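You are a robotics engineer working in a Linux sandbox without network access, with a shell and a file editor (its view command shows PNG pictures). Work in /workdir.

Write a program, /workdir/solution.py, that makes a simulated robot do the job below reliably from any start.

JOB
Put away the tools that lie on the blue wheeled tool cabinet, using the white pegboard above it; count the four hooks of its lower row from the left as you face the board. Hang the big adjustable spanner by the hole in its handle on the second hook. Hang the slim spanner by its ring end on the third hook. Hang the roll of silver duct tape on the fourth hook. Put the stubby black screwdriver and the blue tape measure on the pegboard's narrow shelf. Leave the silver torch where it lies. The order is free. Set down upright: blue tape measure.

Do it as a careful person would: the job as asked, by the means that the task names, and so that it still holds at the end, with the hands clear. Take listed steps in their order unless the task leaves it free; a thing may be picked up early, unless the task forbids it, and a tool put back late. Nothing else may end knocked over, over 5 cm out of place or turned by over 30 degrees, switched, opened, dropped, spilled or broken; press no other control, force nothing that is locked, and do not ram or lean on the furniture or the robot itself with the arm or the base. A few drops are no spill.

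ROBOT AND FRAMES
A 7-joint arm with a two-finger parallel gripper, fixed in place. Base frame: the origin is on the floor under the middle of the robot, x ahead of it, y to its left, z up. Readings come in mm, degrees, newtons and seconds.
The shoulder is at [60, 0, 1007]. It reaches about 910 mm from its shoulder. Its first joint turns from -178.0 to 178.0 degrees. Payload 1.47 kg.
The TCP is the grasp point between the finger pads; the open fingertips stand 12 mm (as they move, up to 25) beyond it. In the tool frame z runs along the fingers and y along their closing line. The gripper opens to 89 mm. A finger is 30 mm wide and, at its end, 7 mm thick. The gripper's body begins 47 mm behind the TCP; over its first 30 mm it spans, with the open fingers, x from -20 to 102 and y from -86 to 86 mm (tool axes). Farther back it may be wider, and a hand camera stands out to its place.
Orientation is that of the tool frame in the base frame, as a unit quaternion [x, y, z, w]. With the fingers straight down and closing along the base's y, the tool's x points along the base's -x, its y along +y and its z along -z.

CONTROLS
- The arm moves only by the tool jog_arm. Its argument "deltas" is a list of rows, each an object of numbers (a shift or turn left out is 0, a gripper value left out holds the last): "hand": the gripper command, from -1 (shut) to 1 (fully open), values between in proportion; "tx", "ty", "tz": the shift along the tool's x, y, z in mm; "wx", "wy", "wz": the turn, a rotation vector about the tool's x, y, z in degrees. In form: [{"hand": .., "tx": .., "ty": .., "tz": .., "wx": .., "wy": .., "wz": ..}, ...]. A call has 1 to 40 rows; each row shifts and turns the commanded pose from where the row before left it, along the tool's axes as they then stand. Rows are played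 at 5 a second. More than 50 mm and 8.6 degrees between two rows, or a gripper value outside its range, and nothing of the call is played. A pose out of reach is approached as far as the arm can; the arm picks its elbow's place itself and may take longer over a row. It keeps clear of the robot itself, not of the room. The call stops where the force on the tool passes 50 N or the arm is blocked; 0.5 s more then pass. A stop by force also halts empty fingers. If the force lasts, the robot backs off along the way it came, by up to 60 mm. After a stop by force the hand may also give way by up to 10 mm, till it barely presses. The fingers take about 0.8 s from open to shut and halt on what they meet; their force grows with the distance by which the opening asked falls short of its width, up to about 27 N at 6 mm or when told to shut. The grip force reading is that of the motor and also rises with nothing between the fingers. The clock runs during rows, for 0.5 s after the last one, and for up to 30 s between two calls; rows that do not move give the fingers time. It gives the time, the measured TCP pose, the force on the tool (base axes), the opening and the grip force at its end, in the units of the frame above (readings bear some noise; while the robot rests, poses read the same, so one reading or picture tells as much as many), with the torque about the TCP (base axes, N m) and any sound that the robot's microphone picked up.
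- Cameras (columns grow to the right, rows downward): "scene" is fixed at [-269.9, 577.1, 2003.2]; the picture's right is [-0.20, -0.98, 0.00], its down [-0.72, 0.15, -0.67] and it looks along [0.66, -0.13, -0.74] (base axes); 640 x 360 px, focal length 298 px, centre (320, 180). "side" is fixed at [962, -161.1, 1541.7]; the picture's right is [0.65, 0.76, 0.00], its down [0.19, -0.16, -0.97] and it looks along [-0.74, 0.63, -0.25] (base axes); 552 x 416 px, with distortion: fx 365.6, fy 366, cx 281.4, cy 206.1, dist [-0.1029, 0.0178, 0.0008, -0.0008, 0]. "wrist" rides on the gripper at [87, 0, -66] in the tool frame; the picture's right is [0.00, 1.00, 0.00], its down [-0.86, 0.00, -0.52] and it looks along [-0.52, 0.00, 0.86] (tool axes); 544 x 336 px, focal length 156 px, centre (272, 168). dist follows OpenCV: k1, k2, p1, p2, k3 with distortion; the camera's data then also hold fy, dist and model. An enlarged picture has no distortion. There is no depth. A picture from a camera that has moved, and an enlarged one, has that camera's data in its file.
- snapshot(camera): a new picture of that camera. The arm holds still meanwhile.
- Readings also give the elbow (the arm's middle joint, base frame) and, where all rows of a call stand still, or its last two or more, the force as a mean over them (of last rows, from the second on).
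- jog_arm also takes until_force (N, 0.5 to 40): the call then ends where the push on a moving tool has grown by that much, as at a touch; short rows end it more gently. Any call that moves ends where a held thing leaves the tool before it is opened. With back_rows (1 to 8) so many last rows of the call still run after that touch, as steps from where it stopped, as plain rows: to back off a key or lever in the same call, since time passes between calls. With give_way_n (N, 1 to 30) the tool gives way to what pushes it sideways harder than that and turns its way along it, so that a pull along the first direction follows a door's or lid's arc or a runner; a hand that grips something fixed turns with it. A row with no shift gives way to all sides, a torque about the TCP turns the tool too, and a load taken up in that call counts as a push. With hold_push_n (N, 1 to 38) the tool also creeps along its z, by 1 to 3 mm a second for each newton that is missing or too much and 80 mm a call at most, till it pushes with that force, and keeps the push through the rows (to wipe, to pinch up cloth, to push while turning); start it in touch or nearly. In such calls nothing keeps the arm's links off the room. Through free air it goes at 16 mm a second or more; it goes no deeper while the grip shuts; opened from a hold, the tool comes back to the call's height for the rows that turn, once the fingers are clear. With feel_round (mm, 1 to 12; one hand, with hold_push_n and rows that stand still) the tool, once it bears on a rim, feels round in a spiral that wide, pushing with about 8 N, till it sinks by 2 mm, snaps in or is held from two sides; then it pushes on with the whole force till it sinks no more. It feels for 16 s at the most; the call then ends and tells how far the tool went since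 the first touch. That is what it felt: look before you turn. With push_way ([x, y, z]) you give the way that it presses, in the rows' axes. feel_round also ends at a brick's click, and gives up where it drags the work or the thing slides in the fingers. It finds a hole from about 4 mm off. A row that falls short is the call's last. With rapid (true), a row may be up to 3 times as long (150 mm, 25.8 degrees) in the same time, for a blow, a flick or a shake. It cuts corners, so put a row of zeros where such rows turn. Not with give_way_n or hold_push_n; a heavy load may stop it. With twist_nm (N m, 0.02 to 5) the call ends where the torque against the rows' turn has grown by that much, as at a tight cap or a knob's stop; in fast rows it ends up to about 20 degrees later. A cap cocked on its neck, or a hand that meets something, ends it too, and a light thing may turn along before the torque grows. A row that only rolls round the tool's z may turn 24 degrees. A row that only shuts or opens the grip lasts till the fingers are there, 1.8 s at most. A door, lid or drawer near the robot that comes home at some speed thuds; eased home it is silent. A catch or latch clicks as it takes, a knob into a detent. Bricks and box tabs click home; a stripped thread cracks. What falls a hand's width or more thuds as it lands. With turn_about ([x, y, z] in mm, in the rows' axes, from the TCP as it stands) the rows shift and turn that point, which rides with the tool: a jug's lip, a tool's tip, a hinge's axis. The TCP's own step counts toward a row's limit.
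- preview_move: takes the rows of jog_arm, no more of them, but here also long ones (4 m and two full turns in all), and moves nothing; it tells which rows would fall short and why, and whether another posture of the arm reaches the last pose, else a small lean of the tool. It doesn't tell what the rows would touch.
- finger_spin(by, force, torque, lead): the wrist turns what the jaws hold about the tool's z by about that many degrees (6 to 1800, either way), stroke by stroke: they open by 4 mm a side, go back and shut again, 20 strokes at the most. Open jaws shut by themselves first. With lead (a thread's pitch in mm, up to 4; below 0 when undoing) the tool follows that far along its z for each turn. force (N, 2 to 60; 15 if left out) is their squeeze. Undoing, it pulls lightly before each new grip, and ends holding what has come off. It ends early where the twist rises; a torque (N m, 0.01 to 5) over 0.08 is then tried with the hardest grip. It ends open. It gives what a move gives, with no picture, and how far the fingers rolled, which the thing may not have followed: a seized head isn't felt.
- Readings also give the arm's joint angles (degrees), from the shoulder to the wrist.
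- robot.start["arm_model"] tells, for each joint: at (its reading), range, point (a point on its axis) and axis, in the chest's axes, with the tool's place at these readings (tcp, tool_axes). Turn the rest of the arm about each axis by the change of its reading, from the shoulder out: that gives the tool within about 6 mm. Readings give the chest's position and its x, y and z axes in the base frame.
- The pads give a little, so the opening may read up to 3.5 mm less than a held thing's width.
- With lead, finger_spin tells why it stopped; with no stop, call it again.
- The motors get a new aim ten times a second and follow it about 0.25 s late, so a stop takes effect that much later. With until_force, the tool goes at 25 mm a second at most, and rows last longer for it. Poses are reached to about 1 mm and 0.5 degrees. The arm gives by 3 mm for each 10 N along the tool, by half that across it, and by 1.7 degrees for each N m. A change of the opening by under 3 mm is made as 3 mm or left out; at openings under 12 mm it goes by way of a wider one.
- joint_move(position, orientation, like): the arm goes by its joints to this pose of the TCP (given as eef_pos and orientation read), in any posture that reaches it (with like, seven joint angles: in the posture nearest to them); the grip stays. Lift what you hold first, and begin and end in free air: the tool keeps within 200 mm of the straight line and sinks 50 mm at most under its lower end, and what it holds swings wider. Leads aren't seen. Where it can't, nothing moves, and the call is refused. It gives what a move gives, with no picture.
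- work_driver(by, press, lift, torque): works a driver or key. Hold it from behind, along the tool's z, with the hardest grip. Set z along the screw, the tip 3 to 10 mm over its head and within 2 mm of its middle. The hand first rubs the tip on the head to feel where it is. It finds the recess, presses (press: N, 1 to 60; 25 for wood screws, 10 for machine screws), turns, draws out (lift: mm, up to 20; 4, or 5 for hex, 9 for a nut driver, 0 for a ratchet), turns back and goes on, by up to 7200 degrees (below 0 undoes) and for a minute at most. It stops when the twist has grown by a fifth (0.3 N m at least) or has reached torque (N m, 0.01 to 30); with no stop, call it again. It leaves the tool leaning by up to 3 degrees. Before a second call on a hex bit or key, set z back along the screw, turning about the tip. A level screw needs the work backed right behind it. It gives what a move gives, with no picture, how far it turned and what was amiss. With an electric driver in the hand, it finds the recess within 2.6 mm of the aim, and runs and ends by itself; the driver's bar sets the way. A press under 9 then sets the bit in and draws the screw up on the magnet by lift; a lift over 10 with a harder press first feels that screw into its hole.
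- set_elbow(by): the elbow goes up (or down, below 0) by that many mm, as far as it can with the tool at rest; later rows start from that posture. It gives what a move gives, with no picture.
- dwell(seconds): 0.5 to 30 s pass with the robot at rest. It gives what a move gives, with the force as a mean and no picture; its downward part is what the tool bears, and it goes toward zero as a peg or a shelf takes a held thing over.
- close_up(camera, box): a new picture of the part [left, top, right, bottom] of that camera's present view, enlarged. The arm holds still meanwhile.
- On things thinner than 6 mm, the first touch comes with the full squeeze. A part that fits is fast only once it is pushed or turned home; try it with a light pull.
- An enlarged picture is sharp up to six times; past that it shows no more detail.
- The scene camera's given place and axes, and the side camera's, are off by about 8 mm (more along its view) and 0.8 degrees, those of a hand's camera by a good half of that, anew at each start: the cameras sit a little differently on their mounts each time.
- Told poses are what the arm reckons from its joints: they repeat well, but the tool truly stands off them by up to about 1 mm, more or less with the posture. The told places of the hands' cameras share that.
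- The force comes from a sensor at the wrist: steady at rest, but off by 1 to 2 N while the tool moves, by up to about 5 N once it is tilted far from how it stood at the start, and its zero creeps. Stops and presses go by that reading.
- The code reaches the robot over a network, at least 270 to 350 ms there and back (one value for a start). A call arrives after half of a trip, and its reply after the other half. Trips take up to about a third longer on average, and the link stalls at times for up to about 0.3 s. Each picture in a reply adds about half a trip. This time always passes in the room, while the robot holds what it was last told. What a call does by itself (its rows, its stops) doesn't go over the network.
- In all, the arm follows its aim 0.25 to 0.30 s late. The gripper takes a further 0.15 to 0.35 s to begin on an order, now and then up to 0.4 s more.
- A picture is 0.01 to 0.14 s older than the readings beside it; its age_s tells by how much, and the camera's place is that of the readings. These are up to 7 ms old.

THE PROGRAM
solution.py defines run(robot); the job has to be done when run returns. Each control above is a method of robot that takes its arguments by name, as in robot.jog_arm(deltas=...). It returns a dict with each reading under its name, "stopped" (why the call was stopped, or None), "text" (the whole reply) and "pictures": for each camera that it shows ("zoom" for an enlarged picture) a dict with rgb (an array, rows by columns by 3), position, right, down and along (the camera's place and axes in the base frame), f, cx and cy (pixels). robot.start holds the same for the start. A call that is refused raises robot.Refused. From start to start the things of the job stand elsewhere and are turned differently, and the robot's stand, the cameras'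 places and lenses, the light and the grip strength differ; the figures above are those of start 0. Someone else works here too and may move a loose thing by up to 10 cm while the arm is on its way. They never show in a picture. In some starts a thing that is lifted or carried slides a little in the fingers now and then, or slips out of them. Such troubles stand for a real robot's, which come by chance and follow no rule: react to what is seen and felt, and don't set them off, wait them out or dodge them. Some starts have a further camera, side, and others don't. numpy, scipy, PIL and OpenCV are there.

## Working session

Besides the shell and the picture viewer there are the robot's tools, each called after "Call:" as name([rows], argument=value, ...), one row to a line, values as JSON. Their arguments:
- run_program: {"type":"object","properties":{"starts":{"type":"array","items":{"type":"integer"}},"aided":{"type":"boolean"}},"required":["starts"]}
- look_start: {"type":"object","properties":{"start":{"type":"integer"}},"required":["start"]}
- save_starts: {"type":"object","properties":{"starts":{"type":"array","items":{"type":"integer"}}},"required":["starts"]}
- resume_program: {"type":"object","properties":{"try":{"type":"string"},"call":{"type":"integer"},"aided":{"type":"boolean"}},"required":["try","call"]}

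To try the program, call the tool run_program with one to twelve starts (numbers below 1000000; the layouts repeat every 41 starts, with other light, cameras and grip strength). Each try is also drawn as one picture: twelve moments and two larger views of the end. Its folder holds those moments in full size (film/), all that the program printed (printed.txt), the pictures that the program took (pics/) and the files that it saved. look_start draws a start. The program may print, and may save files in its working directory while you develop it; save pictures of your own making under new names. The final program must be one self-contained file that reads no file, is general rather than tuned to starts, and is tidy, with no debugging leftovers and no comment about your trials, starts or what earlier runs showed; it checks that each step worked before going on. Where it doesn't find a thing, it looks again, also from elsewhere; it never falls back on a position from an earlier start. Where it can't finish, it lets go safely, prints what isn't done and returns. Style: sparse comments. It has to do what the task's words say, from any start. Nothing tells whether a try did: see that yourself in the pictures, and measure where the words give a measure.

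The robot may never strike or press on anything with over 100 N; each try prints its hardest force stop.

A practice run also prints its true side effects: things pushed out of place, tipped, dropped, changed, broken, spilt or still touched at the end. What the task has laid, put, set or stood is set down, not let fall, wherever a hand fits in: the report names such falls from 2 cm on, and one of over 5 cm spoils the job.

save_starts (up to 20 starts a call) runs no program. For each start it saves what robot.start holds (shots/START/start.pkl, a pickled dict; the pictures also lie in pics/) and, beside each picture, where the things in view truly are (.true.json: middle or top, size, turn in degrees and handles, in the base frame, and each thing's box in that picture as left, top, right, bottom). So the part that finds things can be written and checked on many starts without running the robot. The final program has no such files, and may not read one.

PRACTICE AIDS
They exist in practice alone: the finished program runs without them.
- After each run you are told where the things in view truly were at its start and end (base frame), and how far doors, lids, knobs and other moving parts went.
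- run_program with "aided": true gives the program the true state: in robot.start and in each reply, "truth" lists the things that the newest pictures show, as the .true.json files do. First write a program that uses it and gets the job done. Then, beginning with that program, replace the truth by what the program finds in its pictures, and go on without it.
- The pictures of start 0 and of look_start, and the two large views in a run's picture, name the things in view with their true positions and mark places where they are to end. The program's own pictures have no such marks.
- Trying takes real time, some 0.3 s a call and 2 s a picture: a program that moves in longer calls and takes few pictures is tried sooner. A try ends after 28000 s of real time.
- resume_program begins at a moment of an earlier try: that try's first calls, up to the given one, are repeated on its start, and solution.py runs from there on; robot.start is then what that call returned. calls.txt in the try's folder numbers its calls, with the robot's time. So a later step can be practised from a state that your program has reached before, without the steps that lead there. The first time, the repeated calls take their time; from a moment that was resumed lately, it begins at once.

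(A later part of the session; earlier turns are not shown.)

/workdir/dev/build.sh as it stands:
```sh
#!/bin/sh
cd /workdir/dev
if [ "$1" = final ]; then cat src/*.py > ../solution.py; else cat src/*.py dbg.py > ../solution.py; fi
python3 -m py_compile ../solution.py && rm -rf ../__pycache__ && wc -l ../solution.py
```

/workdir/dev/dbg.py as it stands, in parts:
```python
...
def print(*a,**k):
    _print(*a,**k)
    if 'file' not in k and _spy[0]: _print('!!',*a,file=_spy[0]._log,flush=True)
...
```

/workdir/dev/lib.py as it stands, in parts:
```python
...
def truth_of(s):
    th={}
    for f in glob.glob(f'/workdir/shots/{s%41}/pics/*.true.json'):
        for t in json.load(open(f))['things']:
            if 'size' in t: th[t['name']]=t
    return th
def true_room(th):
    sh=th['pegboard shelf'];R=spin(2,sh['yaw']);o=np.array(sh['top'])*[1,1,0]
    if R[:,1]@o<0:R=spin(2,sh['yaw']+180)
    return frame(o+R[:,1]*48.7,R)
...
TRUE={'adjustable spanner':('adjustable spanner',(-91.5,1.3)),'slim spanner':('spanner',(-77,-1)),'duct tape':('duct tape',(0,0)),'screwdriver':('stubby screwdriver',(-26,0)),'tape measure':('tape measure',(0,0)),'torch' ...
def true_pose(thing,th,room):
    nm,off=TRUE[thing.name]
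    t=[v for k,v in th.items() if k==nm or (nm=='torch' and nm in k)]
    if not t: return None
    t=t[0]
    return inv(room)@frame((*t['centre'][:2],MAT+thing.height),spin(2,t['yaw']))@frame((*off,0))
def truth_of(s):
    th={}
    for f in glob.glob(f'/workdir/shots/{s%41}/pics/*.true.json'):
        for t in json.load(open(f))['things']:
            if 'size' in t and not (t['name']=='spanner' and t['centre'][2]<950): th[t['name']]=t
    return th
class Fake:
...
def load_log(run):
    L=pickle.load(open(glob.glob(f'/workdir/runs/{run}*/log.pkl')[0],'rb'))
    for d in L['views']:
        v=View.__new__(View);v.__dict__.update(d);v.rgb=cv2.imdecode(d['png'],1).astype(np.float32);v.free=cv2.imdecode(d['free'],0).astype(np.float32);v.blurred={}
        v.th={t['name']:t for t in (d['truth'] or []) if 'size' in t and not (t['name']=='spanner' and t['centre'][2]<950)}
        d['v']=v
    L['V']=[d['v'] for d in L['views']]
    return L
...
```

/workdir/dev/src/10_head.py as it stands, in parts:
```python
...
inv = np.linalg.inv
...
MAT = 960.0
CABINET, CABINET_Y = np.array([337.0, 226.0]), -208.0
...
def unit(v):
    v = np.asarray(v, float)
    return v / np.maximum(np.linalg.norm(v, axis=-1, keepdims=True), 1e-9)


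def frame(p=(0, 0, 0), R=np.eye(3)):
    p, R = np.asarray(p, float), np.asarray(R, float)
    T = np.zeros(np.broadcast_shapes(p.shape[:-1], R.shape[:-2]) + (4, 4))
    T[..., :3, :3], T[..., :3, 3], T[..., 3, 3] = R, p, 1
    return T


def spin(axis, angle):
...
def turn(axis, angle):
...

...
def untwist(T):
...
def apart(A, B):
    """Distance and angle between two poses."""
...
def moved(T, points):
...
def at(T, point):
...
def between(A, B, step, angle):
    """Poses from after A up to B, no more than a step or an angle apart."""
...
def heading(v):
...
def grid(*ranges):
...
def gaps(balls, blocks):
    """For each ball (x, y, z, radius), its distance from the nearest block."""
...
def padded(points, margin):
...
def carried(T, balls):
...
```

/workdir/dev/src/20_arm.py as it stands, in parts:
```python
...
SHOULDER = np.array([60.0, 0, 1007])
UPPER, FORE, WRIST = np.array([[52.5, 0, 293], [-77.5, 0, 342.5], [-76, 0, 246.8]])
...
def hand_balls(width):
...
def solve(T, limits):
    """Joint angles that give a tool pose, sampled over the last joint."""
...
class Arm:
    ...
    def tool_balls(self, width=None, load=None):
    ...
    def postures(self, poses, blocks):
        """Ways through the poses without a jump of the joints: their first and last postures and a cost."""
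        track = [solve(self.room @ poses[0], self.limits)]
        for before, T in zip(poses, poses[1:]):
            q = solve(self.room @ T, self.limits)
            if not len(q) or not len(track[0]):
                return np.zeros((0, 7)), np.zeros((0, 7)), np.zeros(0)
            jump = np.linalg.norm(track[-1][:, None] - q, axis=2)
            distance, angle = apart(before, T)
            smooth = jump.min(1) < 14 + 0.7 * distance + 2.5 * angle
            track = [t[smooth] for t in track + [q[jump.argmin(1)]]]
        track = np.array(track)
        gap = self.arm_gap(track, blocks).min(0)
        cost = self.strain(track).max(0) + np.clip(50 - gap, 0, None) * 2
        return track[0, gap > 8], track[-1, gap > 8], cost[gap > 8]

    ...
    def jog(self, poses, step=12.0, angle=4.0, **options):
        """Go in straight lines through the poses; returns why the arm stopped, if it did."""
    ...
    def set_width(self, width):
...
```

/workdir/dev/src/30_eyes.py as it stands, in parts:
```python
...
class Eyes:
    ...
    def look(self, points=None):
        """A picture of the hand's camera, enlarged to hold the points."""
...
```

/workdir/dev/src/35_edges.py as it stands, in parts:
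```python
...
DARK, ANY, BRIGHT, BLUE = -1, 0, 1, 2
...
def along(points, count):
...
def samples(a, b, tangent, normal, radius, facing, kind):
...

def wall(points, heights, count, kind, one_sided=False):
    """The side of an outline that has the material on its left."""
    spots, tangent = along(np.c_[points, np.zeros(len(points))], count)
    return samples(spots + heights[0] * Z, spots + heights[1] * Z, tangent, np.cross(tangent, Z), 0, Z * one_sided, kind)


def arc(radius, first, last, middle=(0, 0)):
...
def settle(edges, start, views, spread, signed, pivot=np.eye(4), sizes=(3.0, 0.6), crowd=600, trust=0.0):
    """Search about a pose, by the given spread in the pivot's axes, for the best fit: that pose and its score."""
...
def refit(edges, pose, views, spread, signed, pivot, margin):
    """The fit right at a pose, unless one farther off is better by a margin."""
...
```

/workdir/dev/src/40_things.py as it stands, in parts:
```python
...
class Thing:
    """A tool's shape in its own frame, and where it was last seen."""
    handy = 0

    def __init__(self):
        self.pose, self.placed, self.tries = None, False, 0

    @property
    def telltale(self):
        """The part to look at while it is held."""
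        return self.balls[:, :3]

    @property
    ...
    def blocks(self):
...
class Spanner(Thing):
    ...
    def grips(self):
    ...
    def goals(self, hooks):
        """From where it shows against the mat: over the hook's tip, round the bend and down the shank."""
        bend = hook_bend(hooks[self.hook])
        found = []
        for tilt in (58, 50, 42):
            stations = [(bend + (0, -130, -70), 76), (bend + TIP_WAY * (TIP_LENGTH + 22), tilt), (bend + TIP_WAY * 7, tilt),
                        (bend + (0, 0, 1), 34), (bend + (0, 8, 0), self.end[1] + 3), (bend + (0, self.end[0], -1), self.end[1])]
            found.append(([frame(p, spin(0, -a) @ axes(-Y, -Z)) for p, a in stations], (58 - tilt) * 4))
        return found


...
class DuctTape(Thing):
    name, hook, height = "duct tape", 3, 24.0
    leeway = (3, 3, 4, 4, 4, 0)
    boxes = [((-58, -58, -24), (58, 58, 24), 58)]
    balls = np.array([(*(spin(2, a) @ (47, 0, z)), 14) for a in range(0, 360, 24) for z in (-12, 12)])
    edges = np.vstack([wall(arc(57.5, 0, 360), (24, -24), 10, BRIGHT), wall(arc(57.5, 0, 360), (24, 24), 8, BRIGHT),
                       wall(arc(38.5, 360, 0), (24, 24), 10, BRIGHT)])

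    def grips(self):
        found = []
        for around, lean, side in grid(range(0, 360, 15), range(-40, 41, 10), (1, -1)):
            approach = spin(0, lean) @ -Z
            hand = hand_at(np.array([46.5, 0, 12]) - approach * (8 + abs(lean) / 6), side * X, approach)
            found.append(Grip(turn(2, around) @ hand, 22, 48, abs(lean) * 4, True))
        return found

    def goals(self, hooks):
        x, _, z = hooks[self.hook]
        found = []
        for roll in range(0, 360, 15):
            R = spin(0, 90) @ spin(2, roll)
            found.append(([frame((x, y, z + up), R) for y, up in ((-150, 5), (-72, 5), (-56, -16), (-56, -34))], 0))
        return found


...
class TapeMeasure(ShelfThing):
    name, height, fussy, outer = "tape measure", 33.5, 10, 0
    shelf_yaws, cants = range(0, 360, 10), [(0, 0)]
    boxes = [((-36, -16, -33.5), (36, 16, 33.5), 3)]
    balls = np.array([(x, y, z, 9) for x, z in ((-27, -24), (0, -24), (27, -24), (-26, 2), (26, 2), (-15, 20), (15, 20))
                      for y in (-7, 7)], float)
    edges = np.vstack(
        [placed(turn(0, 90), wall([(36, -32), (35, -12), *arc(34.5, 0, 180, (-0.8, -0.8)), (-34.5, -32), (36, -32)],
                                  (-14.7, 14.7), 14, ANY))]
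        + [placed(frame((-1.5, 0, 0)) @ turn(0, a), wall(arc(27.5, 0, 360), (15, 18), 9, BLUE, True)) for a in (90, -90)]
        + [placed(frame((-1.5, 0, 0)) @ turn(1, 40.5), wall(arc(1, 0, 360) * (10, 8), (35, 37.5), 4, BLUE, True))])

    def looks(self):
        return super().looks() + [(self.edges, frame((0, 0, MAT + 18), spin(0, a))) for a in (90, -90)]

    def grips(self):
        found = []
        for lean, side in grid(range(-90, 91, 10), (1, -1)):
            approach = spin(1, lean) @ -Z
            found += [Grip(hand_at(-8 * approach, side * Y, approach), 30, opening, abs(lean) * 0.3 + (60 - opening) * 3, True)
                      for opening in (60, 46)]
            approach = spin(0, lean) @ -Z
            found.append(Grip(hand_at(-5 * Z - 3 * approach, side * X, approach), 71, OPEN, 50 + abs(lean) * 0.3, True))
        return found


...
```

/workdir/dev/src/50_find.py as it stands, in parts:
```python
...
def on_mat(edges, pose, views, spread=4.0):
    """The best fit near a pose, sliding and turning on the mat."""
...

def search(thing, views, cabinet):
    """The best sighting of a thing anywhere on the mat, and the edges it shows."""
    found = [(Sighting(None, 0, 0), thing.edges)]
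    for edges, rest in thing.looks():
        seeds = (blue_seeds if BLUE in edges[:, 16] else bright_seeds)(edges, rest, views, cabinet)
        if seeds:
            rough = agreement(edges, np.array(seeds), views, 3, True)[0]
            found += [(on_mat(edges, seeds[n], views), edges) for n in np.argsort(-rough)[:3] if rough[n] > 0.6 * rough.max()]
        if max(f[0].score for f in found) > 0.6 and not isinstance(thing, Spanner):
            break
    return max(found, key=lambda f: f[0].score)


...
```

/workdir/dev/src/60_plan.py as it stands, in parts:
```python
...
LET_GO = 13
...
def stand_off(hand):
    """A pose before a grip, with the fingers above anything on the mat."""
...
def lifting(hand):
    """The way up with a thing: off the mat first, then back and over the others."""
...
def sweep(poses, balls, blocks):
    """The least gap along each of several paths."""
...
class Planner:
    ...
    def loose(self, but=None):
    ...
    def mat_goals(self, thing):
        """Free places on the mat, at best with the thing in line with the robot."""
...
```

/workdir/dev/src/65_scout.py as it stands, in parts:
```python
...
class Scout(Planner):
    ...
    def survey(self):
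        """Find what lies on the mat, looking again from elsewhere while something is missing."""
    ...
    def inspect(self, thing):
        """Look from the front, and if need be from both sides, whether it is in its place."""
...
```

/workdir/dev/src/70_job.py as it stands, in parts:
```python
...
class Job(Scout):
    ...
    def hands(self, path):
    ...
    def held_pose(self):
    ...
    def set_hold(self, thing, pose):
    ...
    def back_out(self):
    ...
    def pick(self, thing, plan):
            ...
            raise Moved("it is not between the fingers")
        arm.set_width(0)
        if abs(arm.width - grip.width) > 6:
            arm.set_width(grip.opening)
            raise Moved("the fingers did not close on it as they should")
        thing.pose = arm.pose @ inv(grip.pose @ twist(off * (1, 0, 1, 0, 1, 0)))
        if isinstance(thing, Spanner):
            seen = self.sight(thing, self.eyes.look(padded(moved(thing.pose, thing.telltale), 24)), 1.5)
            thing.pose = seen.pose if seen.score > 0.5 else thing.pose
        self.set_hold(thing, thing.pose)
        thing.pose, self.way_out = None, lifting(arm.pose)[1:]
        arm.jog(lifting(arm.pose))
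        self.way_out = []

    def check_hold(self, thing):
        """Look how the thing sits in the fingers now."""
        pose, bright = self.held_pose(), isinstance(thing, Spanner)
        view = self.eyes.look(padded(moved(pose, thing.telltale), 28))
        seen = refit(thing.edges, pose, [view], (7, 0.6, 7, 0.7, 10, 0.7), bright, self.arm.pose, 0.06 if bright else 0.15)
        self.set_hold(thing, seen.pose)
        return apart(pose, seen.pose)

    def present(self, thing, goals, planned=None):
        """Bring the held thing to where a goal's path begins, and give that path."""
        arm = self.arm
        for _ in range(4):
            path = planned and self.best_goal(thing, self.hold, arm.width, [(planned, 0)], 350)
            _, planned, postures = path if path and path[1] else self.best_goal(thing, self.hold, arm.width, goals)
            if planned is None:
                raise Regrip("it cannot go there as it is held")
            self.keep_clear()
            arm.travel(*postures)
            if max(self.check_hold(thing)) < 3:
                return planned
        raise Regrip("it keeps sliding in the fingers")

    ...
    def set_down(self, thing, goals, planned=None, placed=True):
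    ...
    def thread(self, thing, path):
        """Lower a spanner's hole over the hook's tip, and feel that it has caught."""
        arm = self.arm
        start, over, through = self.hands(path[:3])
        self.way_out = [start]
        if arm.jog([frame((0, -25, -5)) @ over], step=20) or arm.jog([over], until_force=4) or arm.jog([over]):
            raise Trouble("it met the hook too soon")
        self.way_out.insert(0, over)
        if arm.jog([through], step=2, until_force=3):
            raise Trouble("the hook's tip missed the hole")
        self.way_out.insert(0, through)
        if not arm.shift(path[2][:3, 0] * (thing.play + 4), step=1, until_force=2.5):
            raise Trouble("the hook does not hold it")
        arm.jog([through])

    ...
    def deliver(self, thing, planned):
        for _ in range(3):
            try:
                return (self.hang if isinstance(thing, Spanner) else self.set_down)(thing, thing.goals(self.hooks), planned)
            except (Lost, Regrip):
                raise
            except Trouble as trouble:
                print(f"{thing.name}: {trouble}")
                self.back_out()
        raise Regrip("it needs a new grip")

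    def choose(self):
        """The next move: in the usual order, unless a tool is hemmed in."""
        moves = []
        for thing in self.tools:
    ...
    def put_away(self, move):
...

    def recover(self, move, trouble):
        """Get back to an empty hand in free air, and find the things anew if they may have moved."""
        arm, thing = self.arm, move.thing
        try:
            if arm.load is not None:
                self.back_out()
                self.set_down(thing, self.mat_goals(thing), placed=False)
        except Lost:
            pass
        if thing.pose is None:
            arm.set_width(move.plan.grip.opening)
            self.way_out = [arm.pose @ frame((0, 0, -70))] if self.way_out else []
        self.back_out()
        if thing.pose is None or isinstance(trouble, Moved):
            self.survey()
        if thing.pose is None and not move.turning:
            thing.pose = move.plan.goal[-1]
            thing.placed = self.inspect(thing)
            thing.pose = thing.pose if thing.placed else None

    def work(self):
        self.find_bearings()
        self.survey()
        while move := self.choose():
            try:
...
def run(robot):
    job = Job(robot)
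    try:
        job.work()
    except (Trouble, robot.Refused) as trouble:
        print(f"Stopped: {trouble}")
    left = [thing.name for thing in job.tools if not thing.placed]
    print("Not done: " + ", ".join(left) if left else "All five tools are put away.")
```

View /workdir/view/m.png

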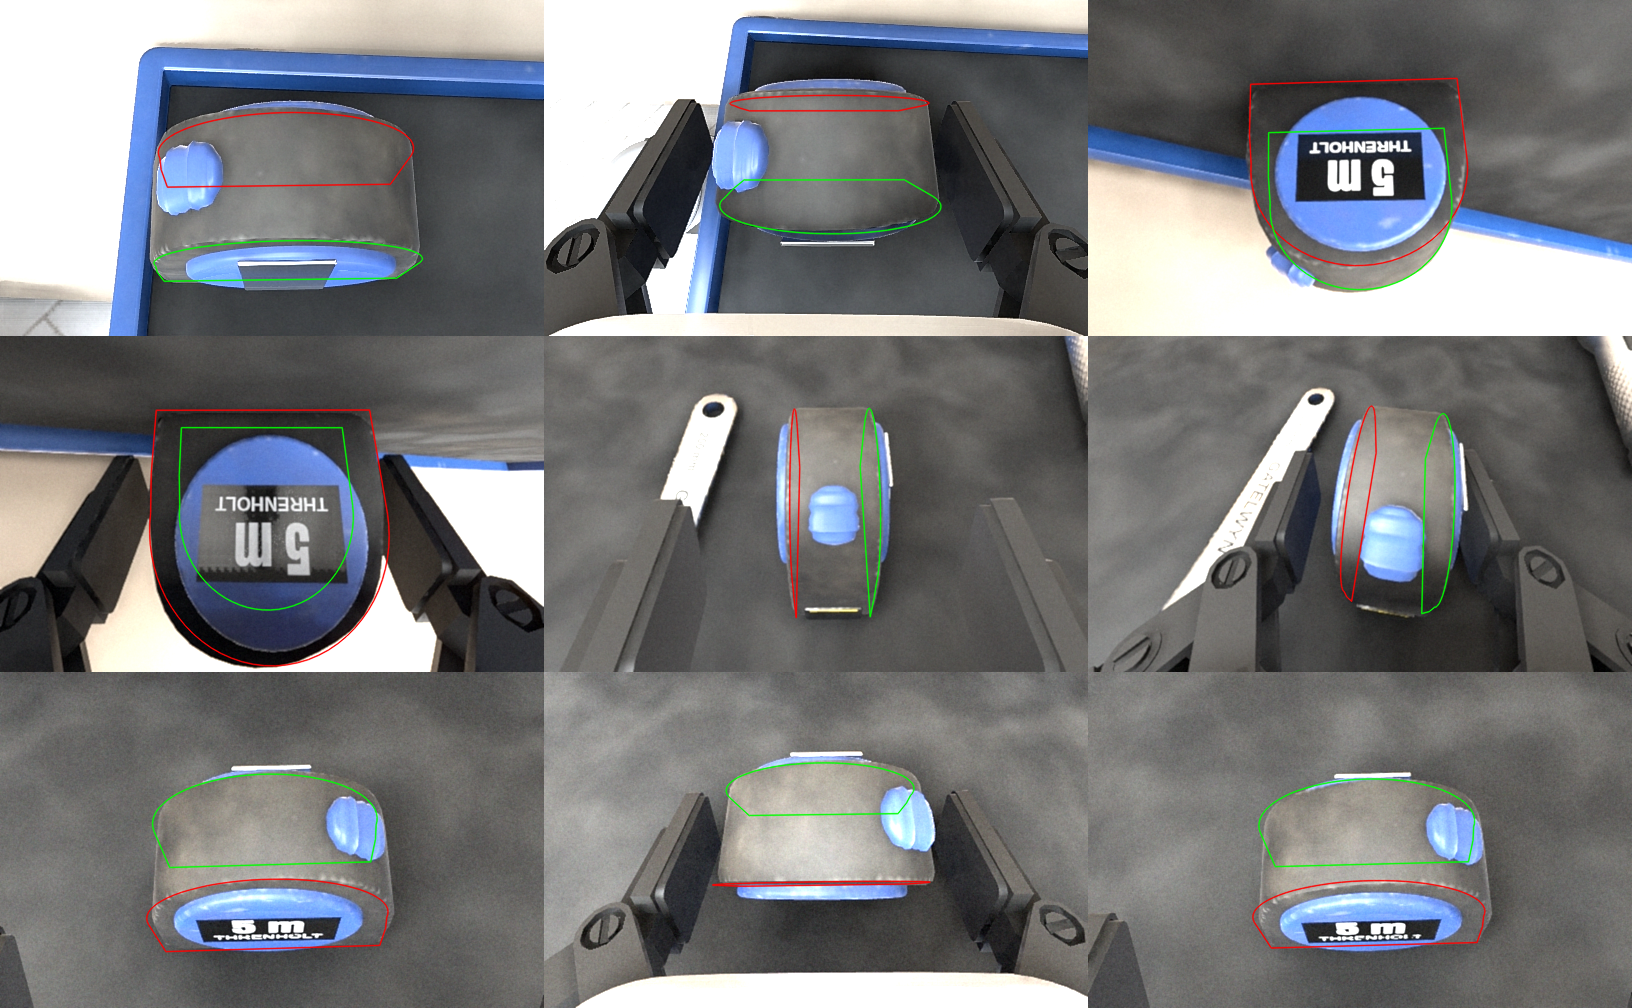

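```bash
cd /workdir/dev; cat > t_bench.py <<'E'
exec(open('/workdir/dev/lib.py').read())
# replay logged fits of one thing with the present model; prints errors against the truth
name=sys.argv[1];runs=sys.argv[2].split(',');cls={t.name:t for t in (TapeMeasure,Screwdriver,DuctTape)}[name]
nm,off=TRUE[name]
for run in sorted(sum([glob.glob(f'/workdir/runs/{r}*') for r in runs],[])):
  L=load_log(os.path.basename(run))
  for k,f in enumerate(L['fits']):
    w=f['where'][1]
    if f['where'][0]!=name or 'search' in w or f['spread'][0]<1: continue
    vs=[L['V'][i] for i in f['views']];t=[v.th[nm] for v in vs if nm in v.th]
    if not t: continue
    t=t[0];v=vs[0]
    T=inv(v.room)@frame(t['centre'],spin(2,t['yaw']))
    if T[:3,0]@f['pose'][:3,0]<0: T=T@turn(2,180)
    T=T@frame((*off,0))
    if 'check_hold' in w: r=settle(cls.edges,f['start'],vs,f['spread'],False,v.tool,crowd=1200,trust=0.006)
    elif 'is_in_place' in w: r=settle(cls.edges,f['start'],vs,cls.leeway,False,f['start'],trust=0.005)
    elif 'refit<pick' in w: r=settle(cls.edges,f['start'],vs,f['spread'],True,frame(f['start'][:3,3]),crowd=1200,trust=0.006)
    else: r=on_mat(cls.edges,f['start'],vs,f['spread'][0])
    n=settle(cls.edges,T,vs,(.5,.5,.5,.5,.5,.5),f['signed'],T,(1.5,.6),100,0.01)
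    print(os.path.basename(run)[4:],k,w[:24].ljust(24),'old',untwist(inv(T)@f['pose']).round(1),f"{f['score']:.2f}",' new',untwist(inv(T)@r.pose).round(1),f'{r.score:.2f} s{r.sight:.2f} true {n.score:.2f}')
E
python3 - <<'E'
import re
p='/workdir/dev/src/35_edges.py';s=open(p).read()
s=s.replace('''def wall(points, heights, count, kind, one_sided=False):
    """The side of an outline that has the material on its left."""
    spots, tangent = along(np.c_[points, np.zeros(len(points))], count)
    return samples(spots + heights[0] * Z, spots + heights[1] * Z, tangent, np.cross(tangent, Z), 0, Z * one_sided, kind)
''','''def wall(points, heights, count, kind, boss=False):
    """The side of an outline that has the material on its left. A boss stands on a body that hides it from below."""
    spots, tangent = along(np.c_[points, np.zeros(len(points))], count)
    normal = np.cross(tangent, Z)
    return samples(spots + heights[0] * Z, spots + heights[1] * Z, tangent, normal - boss * 0.3 * Z, 0,
                   boss * unit(Z + normal / 3), kind)
''')
open(p,'w').write(s)
p='/workdir/dev/src/40_things.py';s=open(p).read()
s=s.replace("(-14.7, 14.7), 14, ANY","(-15.5, 15.5), 14, ANY").replace("wall(arc(27.5, 0, 360), (15, 18), 9, BLUE, True)","wall(arc(27.5, 0, 360), (16, 19), 9, BLUE, True)")
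open(p,'w').write(s)
E
python3 t_bench.py "tape measure" 015,016
```

```text
start2 21 on_mat<sight<confirm_nei old [1.3 1.9 0.5 0.  0.  1. ] 0.71  new [1.1 0.9 0.5 0.  0.  0.9] 0.72 s0.52 true 0.71
start2 34 on_mat<sight<confirm<pic old [-0.1  1.1  0.5  0.   0.  -0.8] 0.70  new [0.  1.  0.5 0.  0.  0.5] 0.69 s0.51 true 0.69
start2 35 on_mat<sight<confirm<pic old [-0.4  0.6  0.5  0.   0.   1.3] 0.58  new [-0.4  0.2  0.5  0.   0.   1.5] 0.53 s0.22 true 0.56
start2 36 on_mat<sight<pick<put_aw old [-0.9  0.5  0.6  0.  -0.1  0.6] 0.57  new [-0.7  0.1  0.6  0.  -0.1  1.9] 0.51 s0.21 true 0.56
start2 38 has_slid<present<set_dow old [-0.2 -1.  -1.9 -2.8 -0.1  0.6] 0.72  new [-0.8  1.8  0.1 -0.2  0.  -2.8] 0.61 s0.16 true 0.62
start2 40 has_slid<present<set_dow old [-0.7 -1.7 -1.6  0.3  0.3 -0.2] 0.72  new [-0.2 -2.1 -1.9  0.3  0.1  0. ] 0.69 s0.29 true 0.63
start2 41 is_in_place<put_away     old [-0.8  0.6 -0.2  0.8 -0.  -0.1] 0.75  new [-0.8 -0.8 -2.4  0.7  0.3 -0.5] 0.76 s0.58 true 0.75
start2 70 is_in_place<inspect      old [ 0.8  0.1  1.2  1.8 -0.2  4.4] 0.81  new [ 0.6 -0.7  0.9  1.3 -0.2  3. ] 0.79 s0.68 true 0.76
start1 22 on_mat<survey            old [-0.2 -0.   0.5  0.   0.  -2.1] 0.74  new [-0.5  1.   0.5  0.   0.  -1.3] 0.74 s0.74 true 0.72
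start1 28 on_mat<sight<confirm_nei old [-1.2  1.9  0.5  0.   0.  -5.3] 0.66  new [-1.8  1.9  0.5  0.   0.  -3. ] 0.66 s0.74 true 0.62
start1 41 on_mat<sight<confirm<pic old [ 0.8  3.9  0.5  0.   0.  -1.2] 0.68  new [0.7 4.4 0.5 0.  0.  0.1] 0.68 s0.68 true 0.58
start1 43 refit<pick<put_away      old [-0.1  1.   0.5  0.   0.  -5. ] 0.53  new [ 0.1  2.   0.5  0.   0.  -5.2] 0.53 s0.34 true 0.49
start1 45 refit<check_hold<present old [-0.9  0.5  0.3 -5.   0.2 -0.3] 0.59  new [-0.2  2.4  0.2 -4.   0.7  0.4] 0.59 s0.24 true 0.48
start1 47 refit<check_hold<present old [-0.6  2.5 -1.2 -5.3  0.3 -0.3] 0.64  new [-0.8  3.  -0.7 -2.7  0.2 -0.8] 0.62 s0.24 true 0.62
start1 48 on_mat<sight<confirm<pic old [ 1.4 -4.2  0.5  0.   0.   8.5] 0.53  new [ 0.2 -1.2  0.5  0.   0.   2.9] 0.57 s0.51 true 0.50
start1 50 refit<pick<put_away      old [ 1.9 -7.3  0.5  0.   0.  17.1] 0.43  new [ 1.8 -7.4  0.5  0.   0.  18.2] 0.44 s0.39 true 0.43
start1 52 refit<check_hold<present old [-1.1 -1.6  0.6  0.3  4.7  1.5] 0.41  new [ 0.9 -1.9  0.3 -0.2  0.7  1.9] 0.46 s0.15 true 0.32
start1 53 is_in_place<put_away     old [ 3.6 -5.   4.  -2.1  0.1  6.9] 0.69  new [ 1.8 -4.7  0.8 -2.6 -0.7  5.8] 0.69 s0.53 true 0.58
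start1 96 is_in_place<inspect      old [ 3.8 -0.9  0.9 -0.3 -0.5 -2.3] 0.76  new [-3.1  0.4 -0.6 -0.7 -0.3 -2.3] 0.79 s0.54 true 0.76
start3 25 on_mat<sight<confirm<pic old [-0.3  0.5  0.5  0.   0.  -1.1] 0.70  new [-0.2  0.4  0.5  0.   0.  -0.5] 0.68 s0.52 true 0.69
start3 28 refit<pick<put_away      old [-0.5 -1.2  0.5  0.   0.   0.1] 0.59  new [-0.5 -0.2  0.5  0.   0.  -0.7] 0.59 s0.39 true 0.62
start3 30 refit<check_hold<present old [-0.  -1.6 -1.7 -1.4  0.  -0.3] 0.72  new [-0.  -2.  -3.4 -2.1  0.1 -0.4] 0.76 s0.35 true 0.65
start3 31 is_in_place<put_away     old [ 0.7 -0.1  0.5 -0.1 -0.5 -0.5] 0.73  new [ 0.6 -1.3 -1.1  0.1 -0.3 -0.9] 0.73 s0.60 true 0.72
start3 62 is_in_place<inspect      old [ 0.3 -0.3  0.7  1.1  0.  -0.1] 0.81  new [ 0.5 -2.1  0.2  1.6 -0.9  2.3] 0.82 s0.68 true 0.78
start4 24 on_mat<sight<confirm_nei old [ 2.6  1.1  0.5  0.   0.  -4.9] 0.70  new [ 2.4  1.8  0.5  0.   0.  -6. ] 0.69 s0.72 true 0.60
start4 30 on_mat<sight<confirm<pic old [ 1.3  0.5  0.5  0.   0.  -0. ] 0.70  new [ 1.3  1.2  0.5  0.   0.  -0.7] 0.68 s0.57 true 0.67
start4 32 refit<pick<put_away      old [ 1.6  1.2  0.5  0.   0.  -0.7] 0.54  new [ 1.3  1.   0.5  0.   0.  -0.5] 0.64 s0.43 true 0.66
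start4 33 survey<recover           old [  69.6  -91.8 -993.     0.     0.    -6.2] 0.82  new [  81.2 -108.6 -993.     0.     0.   -27.5] 0.13 s0.50 true 0.60
start4 41 on_mat<sight<confirm<pic old [ 1.5 -0.4  0.5  0.   0.   0.3] 0.71  new [ 1.6  0.3  0.5  0.   0.  -0.2] 0.69 s0.55 true 0.69
start4 43 refit<pick<put_away      old [ 1.6 -0.2  0.5  0.   0.  -0.4] 0.62  new [ 1.2  0.6  0.5  0.   0.  -1.1] 0.69 s0.44 true 0.68
start4 45 refit<check_hold<present old [ 1.6  1.4 -2.2  1.2 -0.2  0. ] 0.73  new [ 1.4  1.7 -3.9  2.1  0.1  0.1] 0.75 s0.37 true 0.69
start4 46 is_in_place<put_away     old [ 2.5  0.1 -0.9  0.3 -0.4  0.2] 0.77  new [ 2.3  1.1 -2.4 -0.1 -0.3 -0.5] 0.76 s0.65 true 0.71
start4 83 is_in_place<inspect      old [ 2.9  6.5 -0.4  0.   1.4 -0.4] 0.84  new [ 2.9  6.  -0.3  0.   1.9 -1.2] 0.84 s0.66 true 0.74
start5 24 on_mat<sight<confirm<pic old [ 0.1 -1.   0.5  0.   0.  -0.4] 0.59  new [ 0.3 -1.2  0.5  0.   0.  -0.1] 0.69 s0.43 true 0.71
start5 26 refit<pick<put_away      old [ 1.1 -2.   0.5  0.   0.   4.3] 0.43  new [ 0.5 -5.1  0.5  0.   0.  11.3] 0.41 s0.34 true 0.35
start5 28 refit<check_hold<present old [-0.7 -4.3  4.4 -7.5  0.6 -1.4] 0.56  new [-0.2 -4.   1.2 -7.4  0.5 -1.1] 0.61 s0.26 true 0.24
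start5 30 refit<check_hold<present old [-1.1 -6.6  1.  -5.4  0.2 -2.8] 0.47  new [-0.7 -6.1 -2.8 -5.3  0.6 -2.6] 0.51 s0.30 true 0.35
start5 31 is_in_place<put_away     old [ 2.  -1.2 -0.4 -1.2 -1.1  0.3] 0.74  new [ 1.7  0.5  0.1  1.1 -0.5 -0.6] 0.78 s0.41 true 0.77
start5 74 is_in_place<inspect      old [ 1.1  0.6  1.3  0.3 -0.3  0.7] 0.77  new [ 1.3 -0.4  1.2  0.4 -0.9  1.7] 0.77 s0.68 true 0.75
```

```bash
cd /workdir/dev; python3 - <<'E'
def sub(p,a,b):
    p='/workdir/dev/src/'+p;s=open(p).read();assert s.count(a)==1,(p,a,s.count(a));open(p,'w').write(s.replace(a,b))
sub('20_arm.py','''        track = [solve(self.room @ poses[0], self.limits)]
''','''        poses = poses[:1] + [T for a, b in zip(poses, poses[1:]) for T in between(a, b, 110, 25)]
        track = [solve(self.room @ poses[0], self.limits)]
''')
sub('40_things.py','(bend + (0, -130, -70), 76)','(bend + (0, -180, -125), 95)')
sub('40_things.py','''    handy = 0

''','''    handy, round = 0, False

''')
sub('40_things.py','name, hook, height = "duct tape", 3, 24.0','name, hook, height, round = "duct tape", 3, 24.0, True')
sub('50_find.py','''    return max(found, key=lambda f: f[0].score)
''','''    return max(found, key=lambda f: f[0].score * is_inside(thing, f[0].pose, cabinet))
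''')
sub('50_find.py','''def search(thing, views, cabinet):''','''def is_inside(thing, pose, cabinet):
    return pose is not None and (np.abs(at(inv(cabinet) @ pose, thing.middle)[:2]) < CABINET - 12).all()


def search(thing, views, cabinet):''')
sub('65_scout.py','''        thing.pose = seen.pose

    def confirm_n''','''        thing.pose = frame(seen.pose[:3, 3], (thing.pose if thing.round else seen.pose)[:3, :3])

    def confirm_n''')
sub('70_job.py','''        """Look how the thing sits in the fingers now."""
        pose, bright = self.held_pose(), isinstance(thing, Spanner)
        view = self.eyes.look(padded(moved(pose, thing.telltale), 28))
        seen = refit(thing.edges, pose, [view], (7, 0.6, 7, 0.7, 10, 0.7), bright, self.arm.pose, 0.06 if bright else 0.15)
        self.set_hold(thing, seen.pose)
        return apart(pose, seen.pose)
''','''        """Look how the thing sits in the fingers now; returns how far it has slid or turned."""
        arm, start, exact = self.arm, self.arm.pose, isinstance(thing, Spanner)
        for aside in (0, 60, -60) if exact else (0,):
            if aside:
                arm.jog([frame(aside * X) @ start], step=20)
            pose = self.held_pose()
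            view = self.eyes.look(padded(moved(pose, thing.telltale), 28))
            seen = refit(thing.edges, pose, [view], (7, 0.6, 7, 0.7, 10, 0.7), exact, arm.pose, 0.05 if exact else 0.25)
            slid = max(apart(pose, seen.pose))
            if seen.score > 0.65 if exact else seen.score > 0.5 and slid > 10:
                self.set_hold(thing, seen.pose)
                return slid
        return 0
''')
sub('70_job.py','if max(self.check_hold(thing)) < 3:','if self.check_hold(thing) < 5:')
sub('70_job.py','''        start, over, through = self.hands(path[:3])
        self.way_out = [start]
''','''        over, through = self.hands(path[1:3])
        self.way_out = [frame((0, -70, -30)) @ over]
''')
sub('70_job.py','''    def recover(self, move, trouble):
        """Get back to an empty hand in free air, and find the things anew if they may have moved."""
        arm, thing = self.arm, move.thing
        try:
            if arm.load is not None:
                self.back_out()
                self.set_down(thing, self.mat_goals(thing), placed=False)
        except Lost:
            pass
''','''    def lay_down(self):
        """Lower whatever is held onto the freest part of the mat, just as it is held."""
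        arm = self.arm
        load, arm.load = arm.load, None
        if load is None:
            return
        self.back_out()
        spots = grid(range(-220, 221, 40), range(-300, -139, 40), [MAT])
        poses = frame(spots, arm.pose[:3, :3])
        room = np.minimum(gaps(carried(poses, arm.tool_balls(load=load)) * (1, 1, 0, 1) + (0, 0, MAT, 0), self.loose()).min(1), 40)
        down = poses[(room - 0.05 * np.linalg.norm(spots - arm.pose[:3, 3], axis=1)).argmax()]
        arm.jog([frame((0, 0, max(arm.pose[2, 3] - MAT, 130))) @ down], until_force=10)
        arm.jog([down], step=3, until_force=3)
        arm.set_width(arm.width + LET_GO)
        arm.jog([stand_off(arm.pose)], until_force=10)

    def recover(self, move, trouble):
        """Get back to an empty hand in free air, and find the things anew if they may have moved."""
        arm, thing = self.arm, move.thing
        try:
            if arm.load is not None:
                self.back_out()
                self.set_down(thing, self.mat_goals(thing), placed=False)
        except Trouble:
            self.lay_down()
''')
sub('70_job.py','''        self.survey()
        while move := self.choose():
            try:
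                self.put_away(move)
            except Trouble as trouble:
                print(f"{move.thing.name}: {trouble}")
                self.recover(move, trouble)
        for thing in self.tools:
            thing.placed = thing.placed and self.inspect(thing)
''','''        for _ in range(3):
            self.survey()
            while move := self.choose():
                try:
                    self.put_away(move)
                except Trouble as trouble:
                    print(f"{move.thing.name}: {trouble}")
                    self.recover(move, trouble)
            for thing in self.tools:
                thing.placed = thing.placed and self.inspect(thing)
            if all(thing.placed for thing in self.tools):
                return
''')
sub('70_job.py','''        print(f"Stopped: {trouble}")
''','''        print(f"Stopped: {trouble}")
        job.lay_down()
''')
E
cat t_plan.py; grep -h "search" ../runs/01[56]*/spy.txt | cut -c1-100 | awk '{print}' | sort | head -50
```

```text
exec(open('/workdir/dev/lib.py').read())
for s in map(int,sys.argv[1:]):
    th=truth_of(s);J=Job(Fake(s));J.arm.room=true_room(th);J.hooks[:,2]=1422
    for t in J.things: t.pose=true_pose(t,th,J.arm.room)
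    line=f'{s:2d} me {at(inv(J.arm.room),SHOULDER)[:2].round()} unknown {[t.name[:4] for t in J.things if t.pose is None]}';t0=time.time()
    while True:
        m=J.choose()
        if m is None: break
        _,t,p,turning=m
        t.tries+=1;t.pose=p.goal[-1];t.placed=not turning
        line+=f''' | {"TURN " if turning else ""}{t.name[:4]} {p.cost:.0f}{"@%.0f,%.0f"%(t.pose[0,3],heading(t.pose[:,0])) if isinstance(t,ShelfThing) and not turning else ""}'''
    print(line,'LEFT',[t.name[:4] for t in J.tools if not t.placed and t.pose is not None],f'{time.time()-t0:.0f}s',flush=True)
# search adjustable spanner 0.83 [49.7, -404.9, 964.5] 99 [0.0, 0.0, 1.0]
# search adjustable spanner 0.85 [-84.5, -204.4, 964.5] -80 [0.0, 0.0, 1.0]
# search adjustable spanner 0.87 [52.2, -184.5, 964.5] -90 [0.0, 0.0, 1.0]
# search adjustable spanner 0.88 [34.2, -184.1, 964.5] -90 [0.0, 0.0, 1.0]
# search adjustable spanner 0.89 [30.6, -183.4, 964.5] -90 [0.0, 0.0, 1.0]
# search adjustable spanner 0.90 [33.8, -182.9, 964.5] -90 [0.0, 0.0, 1.0]
# search duct tape 0.59 [-273.1, -70.7, 984.0] -145 [0.0, 0.0, 1.0]
# search duct tape 0.67 [-268.8, -291.2, 984.0] -94 [0.0, 0.0, 1.0]
# search duct tape 0.72 [-270.7, -205.4, 984.0] 121 [0.0, 0.0, 1.0]
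# search duct tape 0.73 [-260.8, -245.8, 984.0] -178 [0.0, 0.0, 1.0]
# search duct tape 0.75 [-234.6, -136.6, 984.0] 61 [0.0, 0.0, 1.0]
# search duct tape 0.77 [-223.0, -250.6, 984.0] -132 [0.0, 0.0, 1.0]
# search screwdriver 0.48 [-341.1, -412.8, 976.5] 75 [0.0, 0.0, 1.0]
# search screwdriver 0.69 [113.6, -222.8, 976.5] -109 [0.0, 0.0, 1.0]
# search screwdriver 0.74 [188.6, -332.9, 976.5] -88 [0.0, 0.0, 1.0]
# search screwdriver 0.75 [144.6, -143.3, 976.5] -117 [0.0, 0.0, 1.0]
# search screwdriver 0.82 [250.3, -306.7, 976.5] -90 [0.0, 0.0, 1.0]
# search screwdriver 0.83 [159.8, -66.3, 976.5] -97 [0.0, 0.0, 1.0]
# search slim spanner 0.84 [-29.6, -377.9, 964.0] 130 [0.0, 0.0, 1.0]
# search slim spanner 0.86 [-79.3, -403.9, 964.0] 111 [0.0, 0.0, 1.0]
# search slim spanner 0.89 [-38.0, -205.4, 964.0] -82 [0.0, 0.0, 1.0]
# search slim spanner 0.90 [-117.0, -240.4, 964.0] -67 [0.0, 0.0, 1.0]
# search slim spanner 0.90 [-49.7, -380.5, 964.0] 123 [0.0, 0.0, 1.0]
# search slim spanner 0.91 [-42.7, -330.6, 964.0] 111 [0.0, 0.0, 1.0]
# search slim spanner 0.92 [-81.3, -183.7, 964.0] -84 [0.0, 0.0, 1.0]
# search tape measure 0.68 [-77.1, -122.7, 993.5] 5 [0.0, 0.0, 1.0]
# search tape measure 0.71 [-62.1, -95.3, 993.5] 0 [0.0, 0.0, 1.0]
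# search tape measure 0.73 [18.6, -44.3, 993.5] 29 [0.0, 0.0, 1.0]
# search tape measure 0.74 [-292.4, -33.0, 993.5] -178 [0.0, 0.0, 1.0]
# search tape measure 0.75 [72.1, -32.6, 993.5] 163 [0.0, 0.0, 1.0]
# search tape measure 0.76 [-41.0, -33.9, 993.5] 162 [0.0, 0.0, 1.0]
# search torch 0.70 [269.5, -83.7, 982.0] 89 [0.0, 0.0, 1.0]
# search torch 0.76 [250.9, -104.1, 982.0] 89 [0.0, 0.0, 1.0]
# search torch 0.77 [232.3, -104.7, 982.0] 89 [0.0, 0.0, 1.0]
# search torch 0.79 [229.1, -104.7, 982.0] 89 [0.0, 0.0, 1.0]
# search torch 0.79 [231.9, -102.0, 982.0] 89 [0.0, 0.0, 1.0]
```

```bash
cd /workdir/dev; sed -i 's/handy, round = 0, False/handy, symmetric = 0, False/; s/height, round = "duct/height, symmetric = "duct/' src/40_things.py; sed -i 's/thing.round/thing.symmetric/' src/65_scout.py; ./build.sh; timeout 560 python3 t_plan.py 23 26 28 30 32 34 36 38
```

```text
1651 ../solution.py
23 me [ 142. -783.] unknown ['torc'] | scre 248@12,127 | duct 163 | adju 111 | slim 94 LEFT ['tape'] 10s
26 me [ 150. -816.] unknown ['torc'] | scre 327@12,127 | TURN tape 151 | tape 302@205,-90 | duct 254 | adju 124 | TURN slim 184 | slim 104 LEFT [] 70s
28 me [ 243. -783.] unknown ['torc'] | scre 288@14,132 | TURN tape 113 | tape 307@205,-90 | duct 188 | adju 181 | slim 161 LEFT [] 33s
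30 me [  42. -783.] unknown ['torc'] | TURN scre 173 | scre 352@-23,127 | tape 175@-205,-50 | duct 111 | adju 171 | slim 109 LEFT [] 48s
32 me [ 208. -733.] unknown ['torc'] | scre 224@-20,-32 | tape 188@-205,130 | duct 107 | adju 72 | slim 139 LEFT [] 9s
34 me [   7. -733.] unknown ['torc'] | scre 226@12,127 | TURN tape 351 | tape 135@-205,-170 | duct 186 | adju 68 | slim 80 LEFT [] 13s
36 me [ 142. -783.] unknown ['torc'] | scre 318@-16,-42 | tape 249@-205,120 | duct 208 | adju 113 | slim 107 LEFT [] 17s
38 me [  92. -733.] unknown ['torc'] | scre 233@12,127 | tape 198@-205,-50 | duct 235 | adju 117 | slim 129 LEFT [] 9s
```

```bash
cd /workdir/dev; cat > t_tmp.py <<'E'
exec(open('/workdir/dev/lib.py').read())
s=23
th=truth_of(s);J=Job(Fake(s));J.arm.room=true_room(th);J.hooks[:,2]=1422
print(list(th))
for t in J.things:
    t.pose=true_pose(t,th,J.arm.room)
    if t.pose is not None: print(t.name,t.pose[:3,3],heading(t.pose[:,0]))
t=J.things[4]
for o in J.things:
    if o is not t: o.pose=None
for g in t.grips():
    hand=t.pose@g.pose
    if abs(hand[2,1])>0.1 or hand[2,2]>-0.3: continue
    path=[stand_off(hand),hand,*lifting(hand)]
    w=np.linalg.norm(at(J.arm.room@np.array(path),(0,0,-WRIST[2]))-SHOULDER,axis=-1)
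    f=J.arm.postures([stand_off(hand),hand,lifting(hand)[1]],J.blocks(t))
    if g.opening!=46: print(hand[:3,2],hand[:3,0],g.opening,'reach',w.max().round(),'gap',sweep(path,hand_balls(g.opening),J.blocks(t)[1:]).round(),len(f[0]))
E
python3 t_tmp.py; ls ../shots/23/pics
```

```text
['stubby screwdriver', 'pegboard shelf', 'tape measure', 'adjustable spanner', 'bottom second pegboard hook', 'spanner', 'bottom third pegboard hook', 'duct tape', 'bottom right pegboard hook']
adjustable spanner [  71.3  -157.31  964.5 ] -90.0
slim spanner [ -64.   -222.97  964.  ] -107.00000000000001
duct tape [-204.35 -216.28  984.  ] -11.000000000000007
tape measure [ 54.45 -26.78 993.5 ] -141.00000000000003
screwdriver [ 231.39 -366.9   976.5 ] 5.81353709964777e-16
[-0.73 -0.59 -0.34] [ 0.27  0.22 -0.94] 60 reach 969.0 gap -41.0 0
[-0.59  0.73 -0.34] [ 0.22 -0.27 -0.94] 88.9 reach 585.0 gap -24.0 98
[-0.73 -0.59 -0.34] [-0.27 -0.22  0.94] 60 reach 969.0 gap -41.0 0
[-0.59  0.73 -0.34] [-0.22  0.27  0.94] 88.9 reach 585.0 gap 3.0 98
[-0.67 -0.55 -0.5 ] [ 0.39  0.31 -0.87] 60 reach 960.0 gap -41.0 0
[-0.55  0.67 -0.5 ] [ 0.31 -0.39 -0.87] 88.9 reach 605.0 gap -7.0 64
[-0.67 -0.55 -0.5 ] [-0.39 -0.31  0.87] 60 reach 960.0 gap -41.0 0
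[-0.55  0.67 -0.5 ] [-0.31  0.39  0.87] 88.9 reach 605.0 gap -3.0 68
[-0.6  -0.48 -0.64] [ 0.5   0.4  -0.77] 60 reach 946.0 gap -41.0 0
[-0.48  0.6  -0.64] [ 0.4  -0.5  -0.77] 88.9 reach 631.0 gap 2.0 55
[-0.6  -0.48 -0.64] [-0.5  -0.4   0.77] 60 reach 946.0 gap -41.0 0
[-0.48  0.6  -0.64] [-0.4   0.5   0.77] 88.9 reach 631.0 gap -7.0 59
[-0.5  -0.4  -0.77] [ 0.6   0.48 -0.64] 60 reach 927.0 gap -41.0 0
[-0.4   0.5  -0.77] [ 0.48 -0.6  -0.64] 88.9 reach 662.0 gap 1.0 45
[-0.5  -0.4  -0.77] [-0.6  -0.48  0.64] 60 reach 927.0 gap -41.0 0
[-0.4   0.5  -0.77] [-0.48  0.6   0.64] 88.9 reach 662.0 gap -8.0 48
[-0.39 -0.31 -0.87] [ 0.67  0.55 -0.5 ] 60 reach 905.0 gap -41.0 0
[-0.31  0.39 -0.87] [ 0.55 -0.67 -0.5 ] 88.9 reach 696.0 gap -16.0 0
[-0.39 -0.31 -0.87] [-0.67 -0.55  0.5 ] 60 reach 905.0 gap -41.0 0
[-0.31  0.39 -0.87] [-0.55  0.67  0.5 ] 88.9 reach 696.0 gap -24.0 0
[-0.27 -0.22 -0.94] [ 0.73  0.59 -0.34] 60 reach 881.0 gap -41.0 0
[-0.22  0.27 -0.94] [ 0.59 -0.73 -0.34] 88.9 reach 736.0 gap -41.0 0
[-0.27 -0.22 -0.94] [-0.73 -0.59  0.34] 60 reach 881.0 gap -41.0 0
[-0.22  0.27 -0.94] [-0.59  0.73  0.34] 88.9 reach 736.0 gap -41.0 0
[-0.13 -0.11 -0.98] [ 0.77  0.62 -0.17] 60 reach 855.0 gap -41.0 0
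[-0.11  0.13 -0.98] [ 0.62 -0.77 -0.17] 88.9 reach 780.0 gap -39.0 0
[-0.13 -0.11 -0.98] [-0.77 -0.62  0.17] 60 reach 855.0 gap -41.0 0
[-0.11  0.13 -0.98] [-0.62  0.77  0.17] 88.9 reach 780.0 gap -39.0 0
[ 0.  0. -1.] [0.78 0.63 0.  ] 60 reach 827.0 gap -38.0 0
[ 0.  0. -1.] [ 0.63 -0.78  0.  ] 88.9 reach 824.0 gap -41.0 0
[ 0.  0. -1.] [-0.78 -0.63  0.  ] 60 reach 827.0 gap -38.0 0
[ 0.  0. -1.] [-0.63  0.78  0.  ] 88.9 reach 824.0 gap -41.0 0
[ 0.13  0.11 -0.98] [0.77 0.62 0.17] 60 reach 800.0 gap -35.0 0
[ 0.11 -0.13 -0.98] [ 0.62 -0.77  0.17] 88.9 reach 866.0 gap -41.0 0
[ 0.13  0.11 -0.98] [-0.77 -0.62 -0.17] 60 reach 800.0 gap -35.0 0
[ 0.11 -0.13 -0.98] [-0.62  0.77 -0.17] 88.9 reach 866.0 gap -41.0 0
[ 0.27  0.22 -0.94] [0.73 0.59 0.34] 60 reach 773.0 gap -41.0 0
[ 0.22 -0.27 -0.94] [ 0.59 -0.73  0.34] 88.9 reach 905.0 gap -41.0 0
[ 0.27  0.22 -0.94] [-0.73 -0.59 -0.34] 60 reach 773.0 gap -41.0 0
[ 0.22 -0.27 -0.94] [-0.59  0.73 -0.34] 88.9 reach 905.0 gap -41.0 0
[ 0.39  0.31 -0.87] [0.67 0.55 0.5 ] 60 reach 748.0 gap -32.0 0
[ 0.31 -0.39 -0.87] [ 0.55 -0.67  0.5 ] 88.9 reach 941.0 gap -41.0 0
[ 0.39  0.31 -0.87] [-0.67 -0.55 -0.5 ] 60 reach 748.0 gap -32.0 0
[ 0.31 -0.39 -0.87] [-0.55  0.67 -0.5 ] 88.9 reach 941.0 gap -41.0 0
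[ 0.5   0.4  -0.77] [0.6  0.48 0.64] 60 reach 724.0 gap -15.0 0
[ 0.4  -0.5  -0.77] [ 0.48 -0.6   0.64] 88.9 reach 973.0 gap -41.0 0
[ 0.5   0.4  -0.77] [-0.6  -0.48 -0.64] 60 reach 724.0 gap -10.0 0
[ 0.4  -0.5  -0.77] [-0.48  0.6  -0.64] 88.9 reach 973.0 gap -41.0 0
[ 0.6   0.48 -0.64] [0.5  0.4  0.77] 60 reach 703.0 gap -15.0 50
[ 0.48 -0.6  -0.64] [ 0.4  -0.5   0.77] 88.9 reach 999.0 gap -41.0 0
[ 0.6   0.48 -0.64] [-0.5  -0.4  -0.77] 60 reach 703.0 gap 6.0 50
[ 0.48 -0.6  -0.64] [-0.4   0.5  -0.77] 88.9 reach 999.0 gap -41.0 0
[ 0.67  0.55 -0.5 ] [0.39 0.31 0.87] 60 reach 685.0 gap -11.0 58
[ 0.55 -0.67 -0.5 ] [ 0.31 -0.39  0.87] 88.9 reach 1020.0 gap -41.0 0
[ 0.67  0.55 -0.5 ] [-0.39 -0.31 -0.87] 60 reach 685.0 gap 0.0 58
[ 0.55 -0.67 -0.5 ] [-0.31  0.39 -0.87] 88.9 reach 1020.0 gap -41.0 0
[ 0.73  0.59 -0.34] [0.27 0.22 0.94] 60 reach 672.0 gap -2.0 47
[ 0.59 -0.73 -0.34] [ 0.22 -0.27  0.94] 88.9 reach 1035.0 gap -41.0 0
[ 0.73  0.59 -0.34] [-0.27 -0.22 -0.94] 60 reach 672.0 gap -22.0 47
[ 0.59 -0.73 -0.34] [-0.22  0.27 -0.94] 88.9 reach 1035.0 gap -41.0 0
000_scene.json
000_scene.png
000_scene.true.json
000_side.json
000_side.png
000_side.true.json
000_wrist.json
000_wrist.png
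000_wrist.true.json
```

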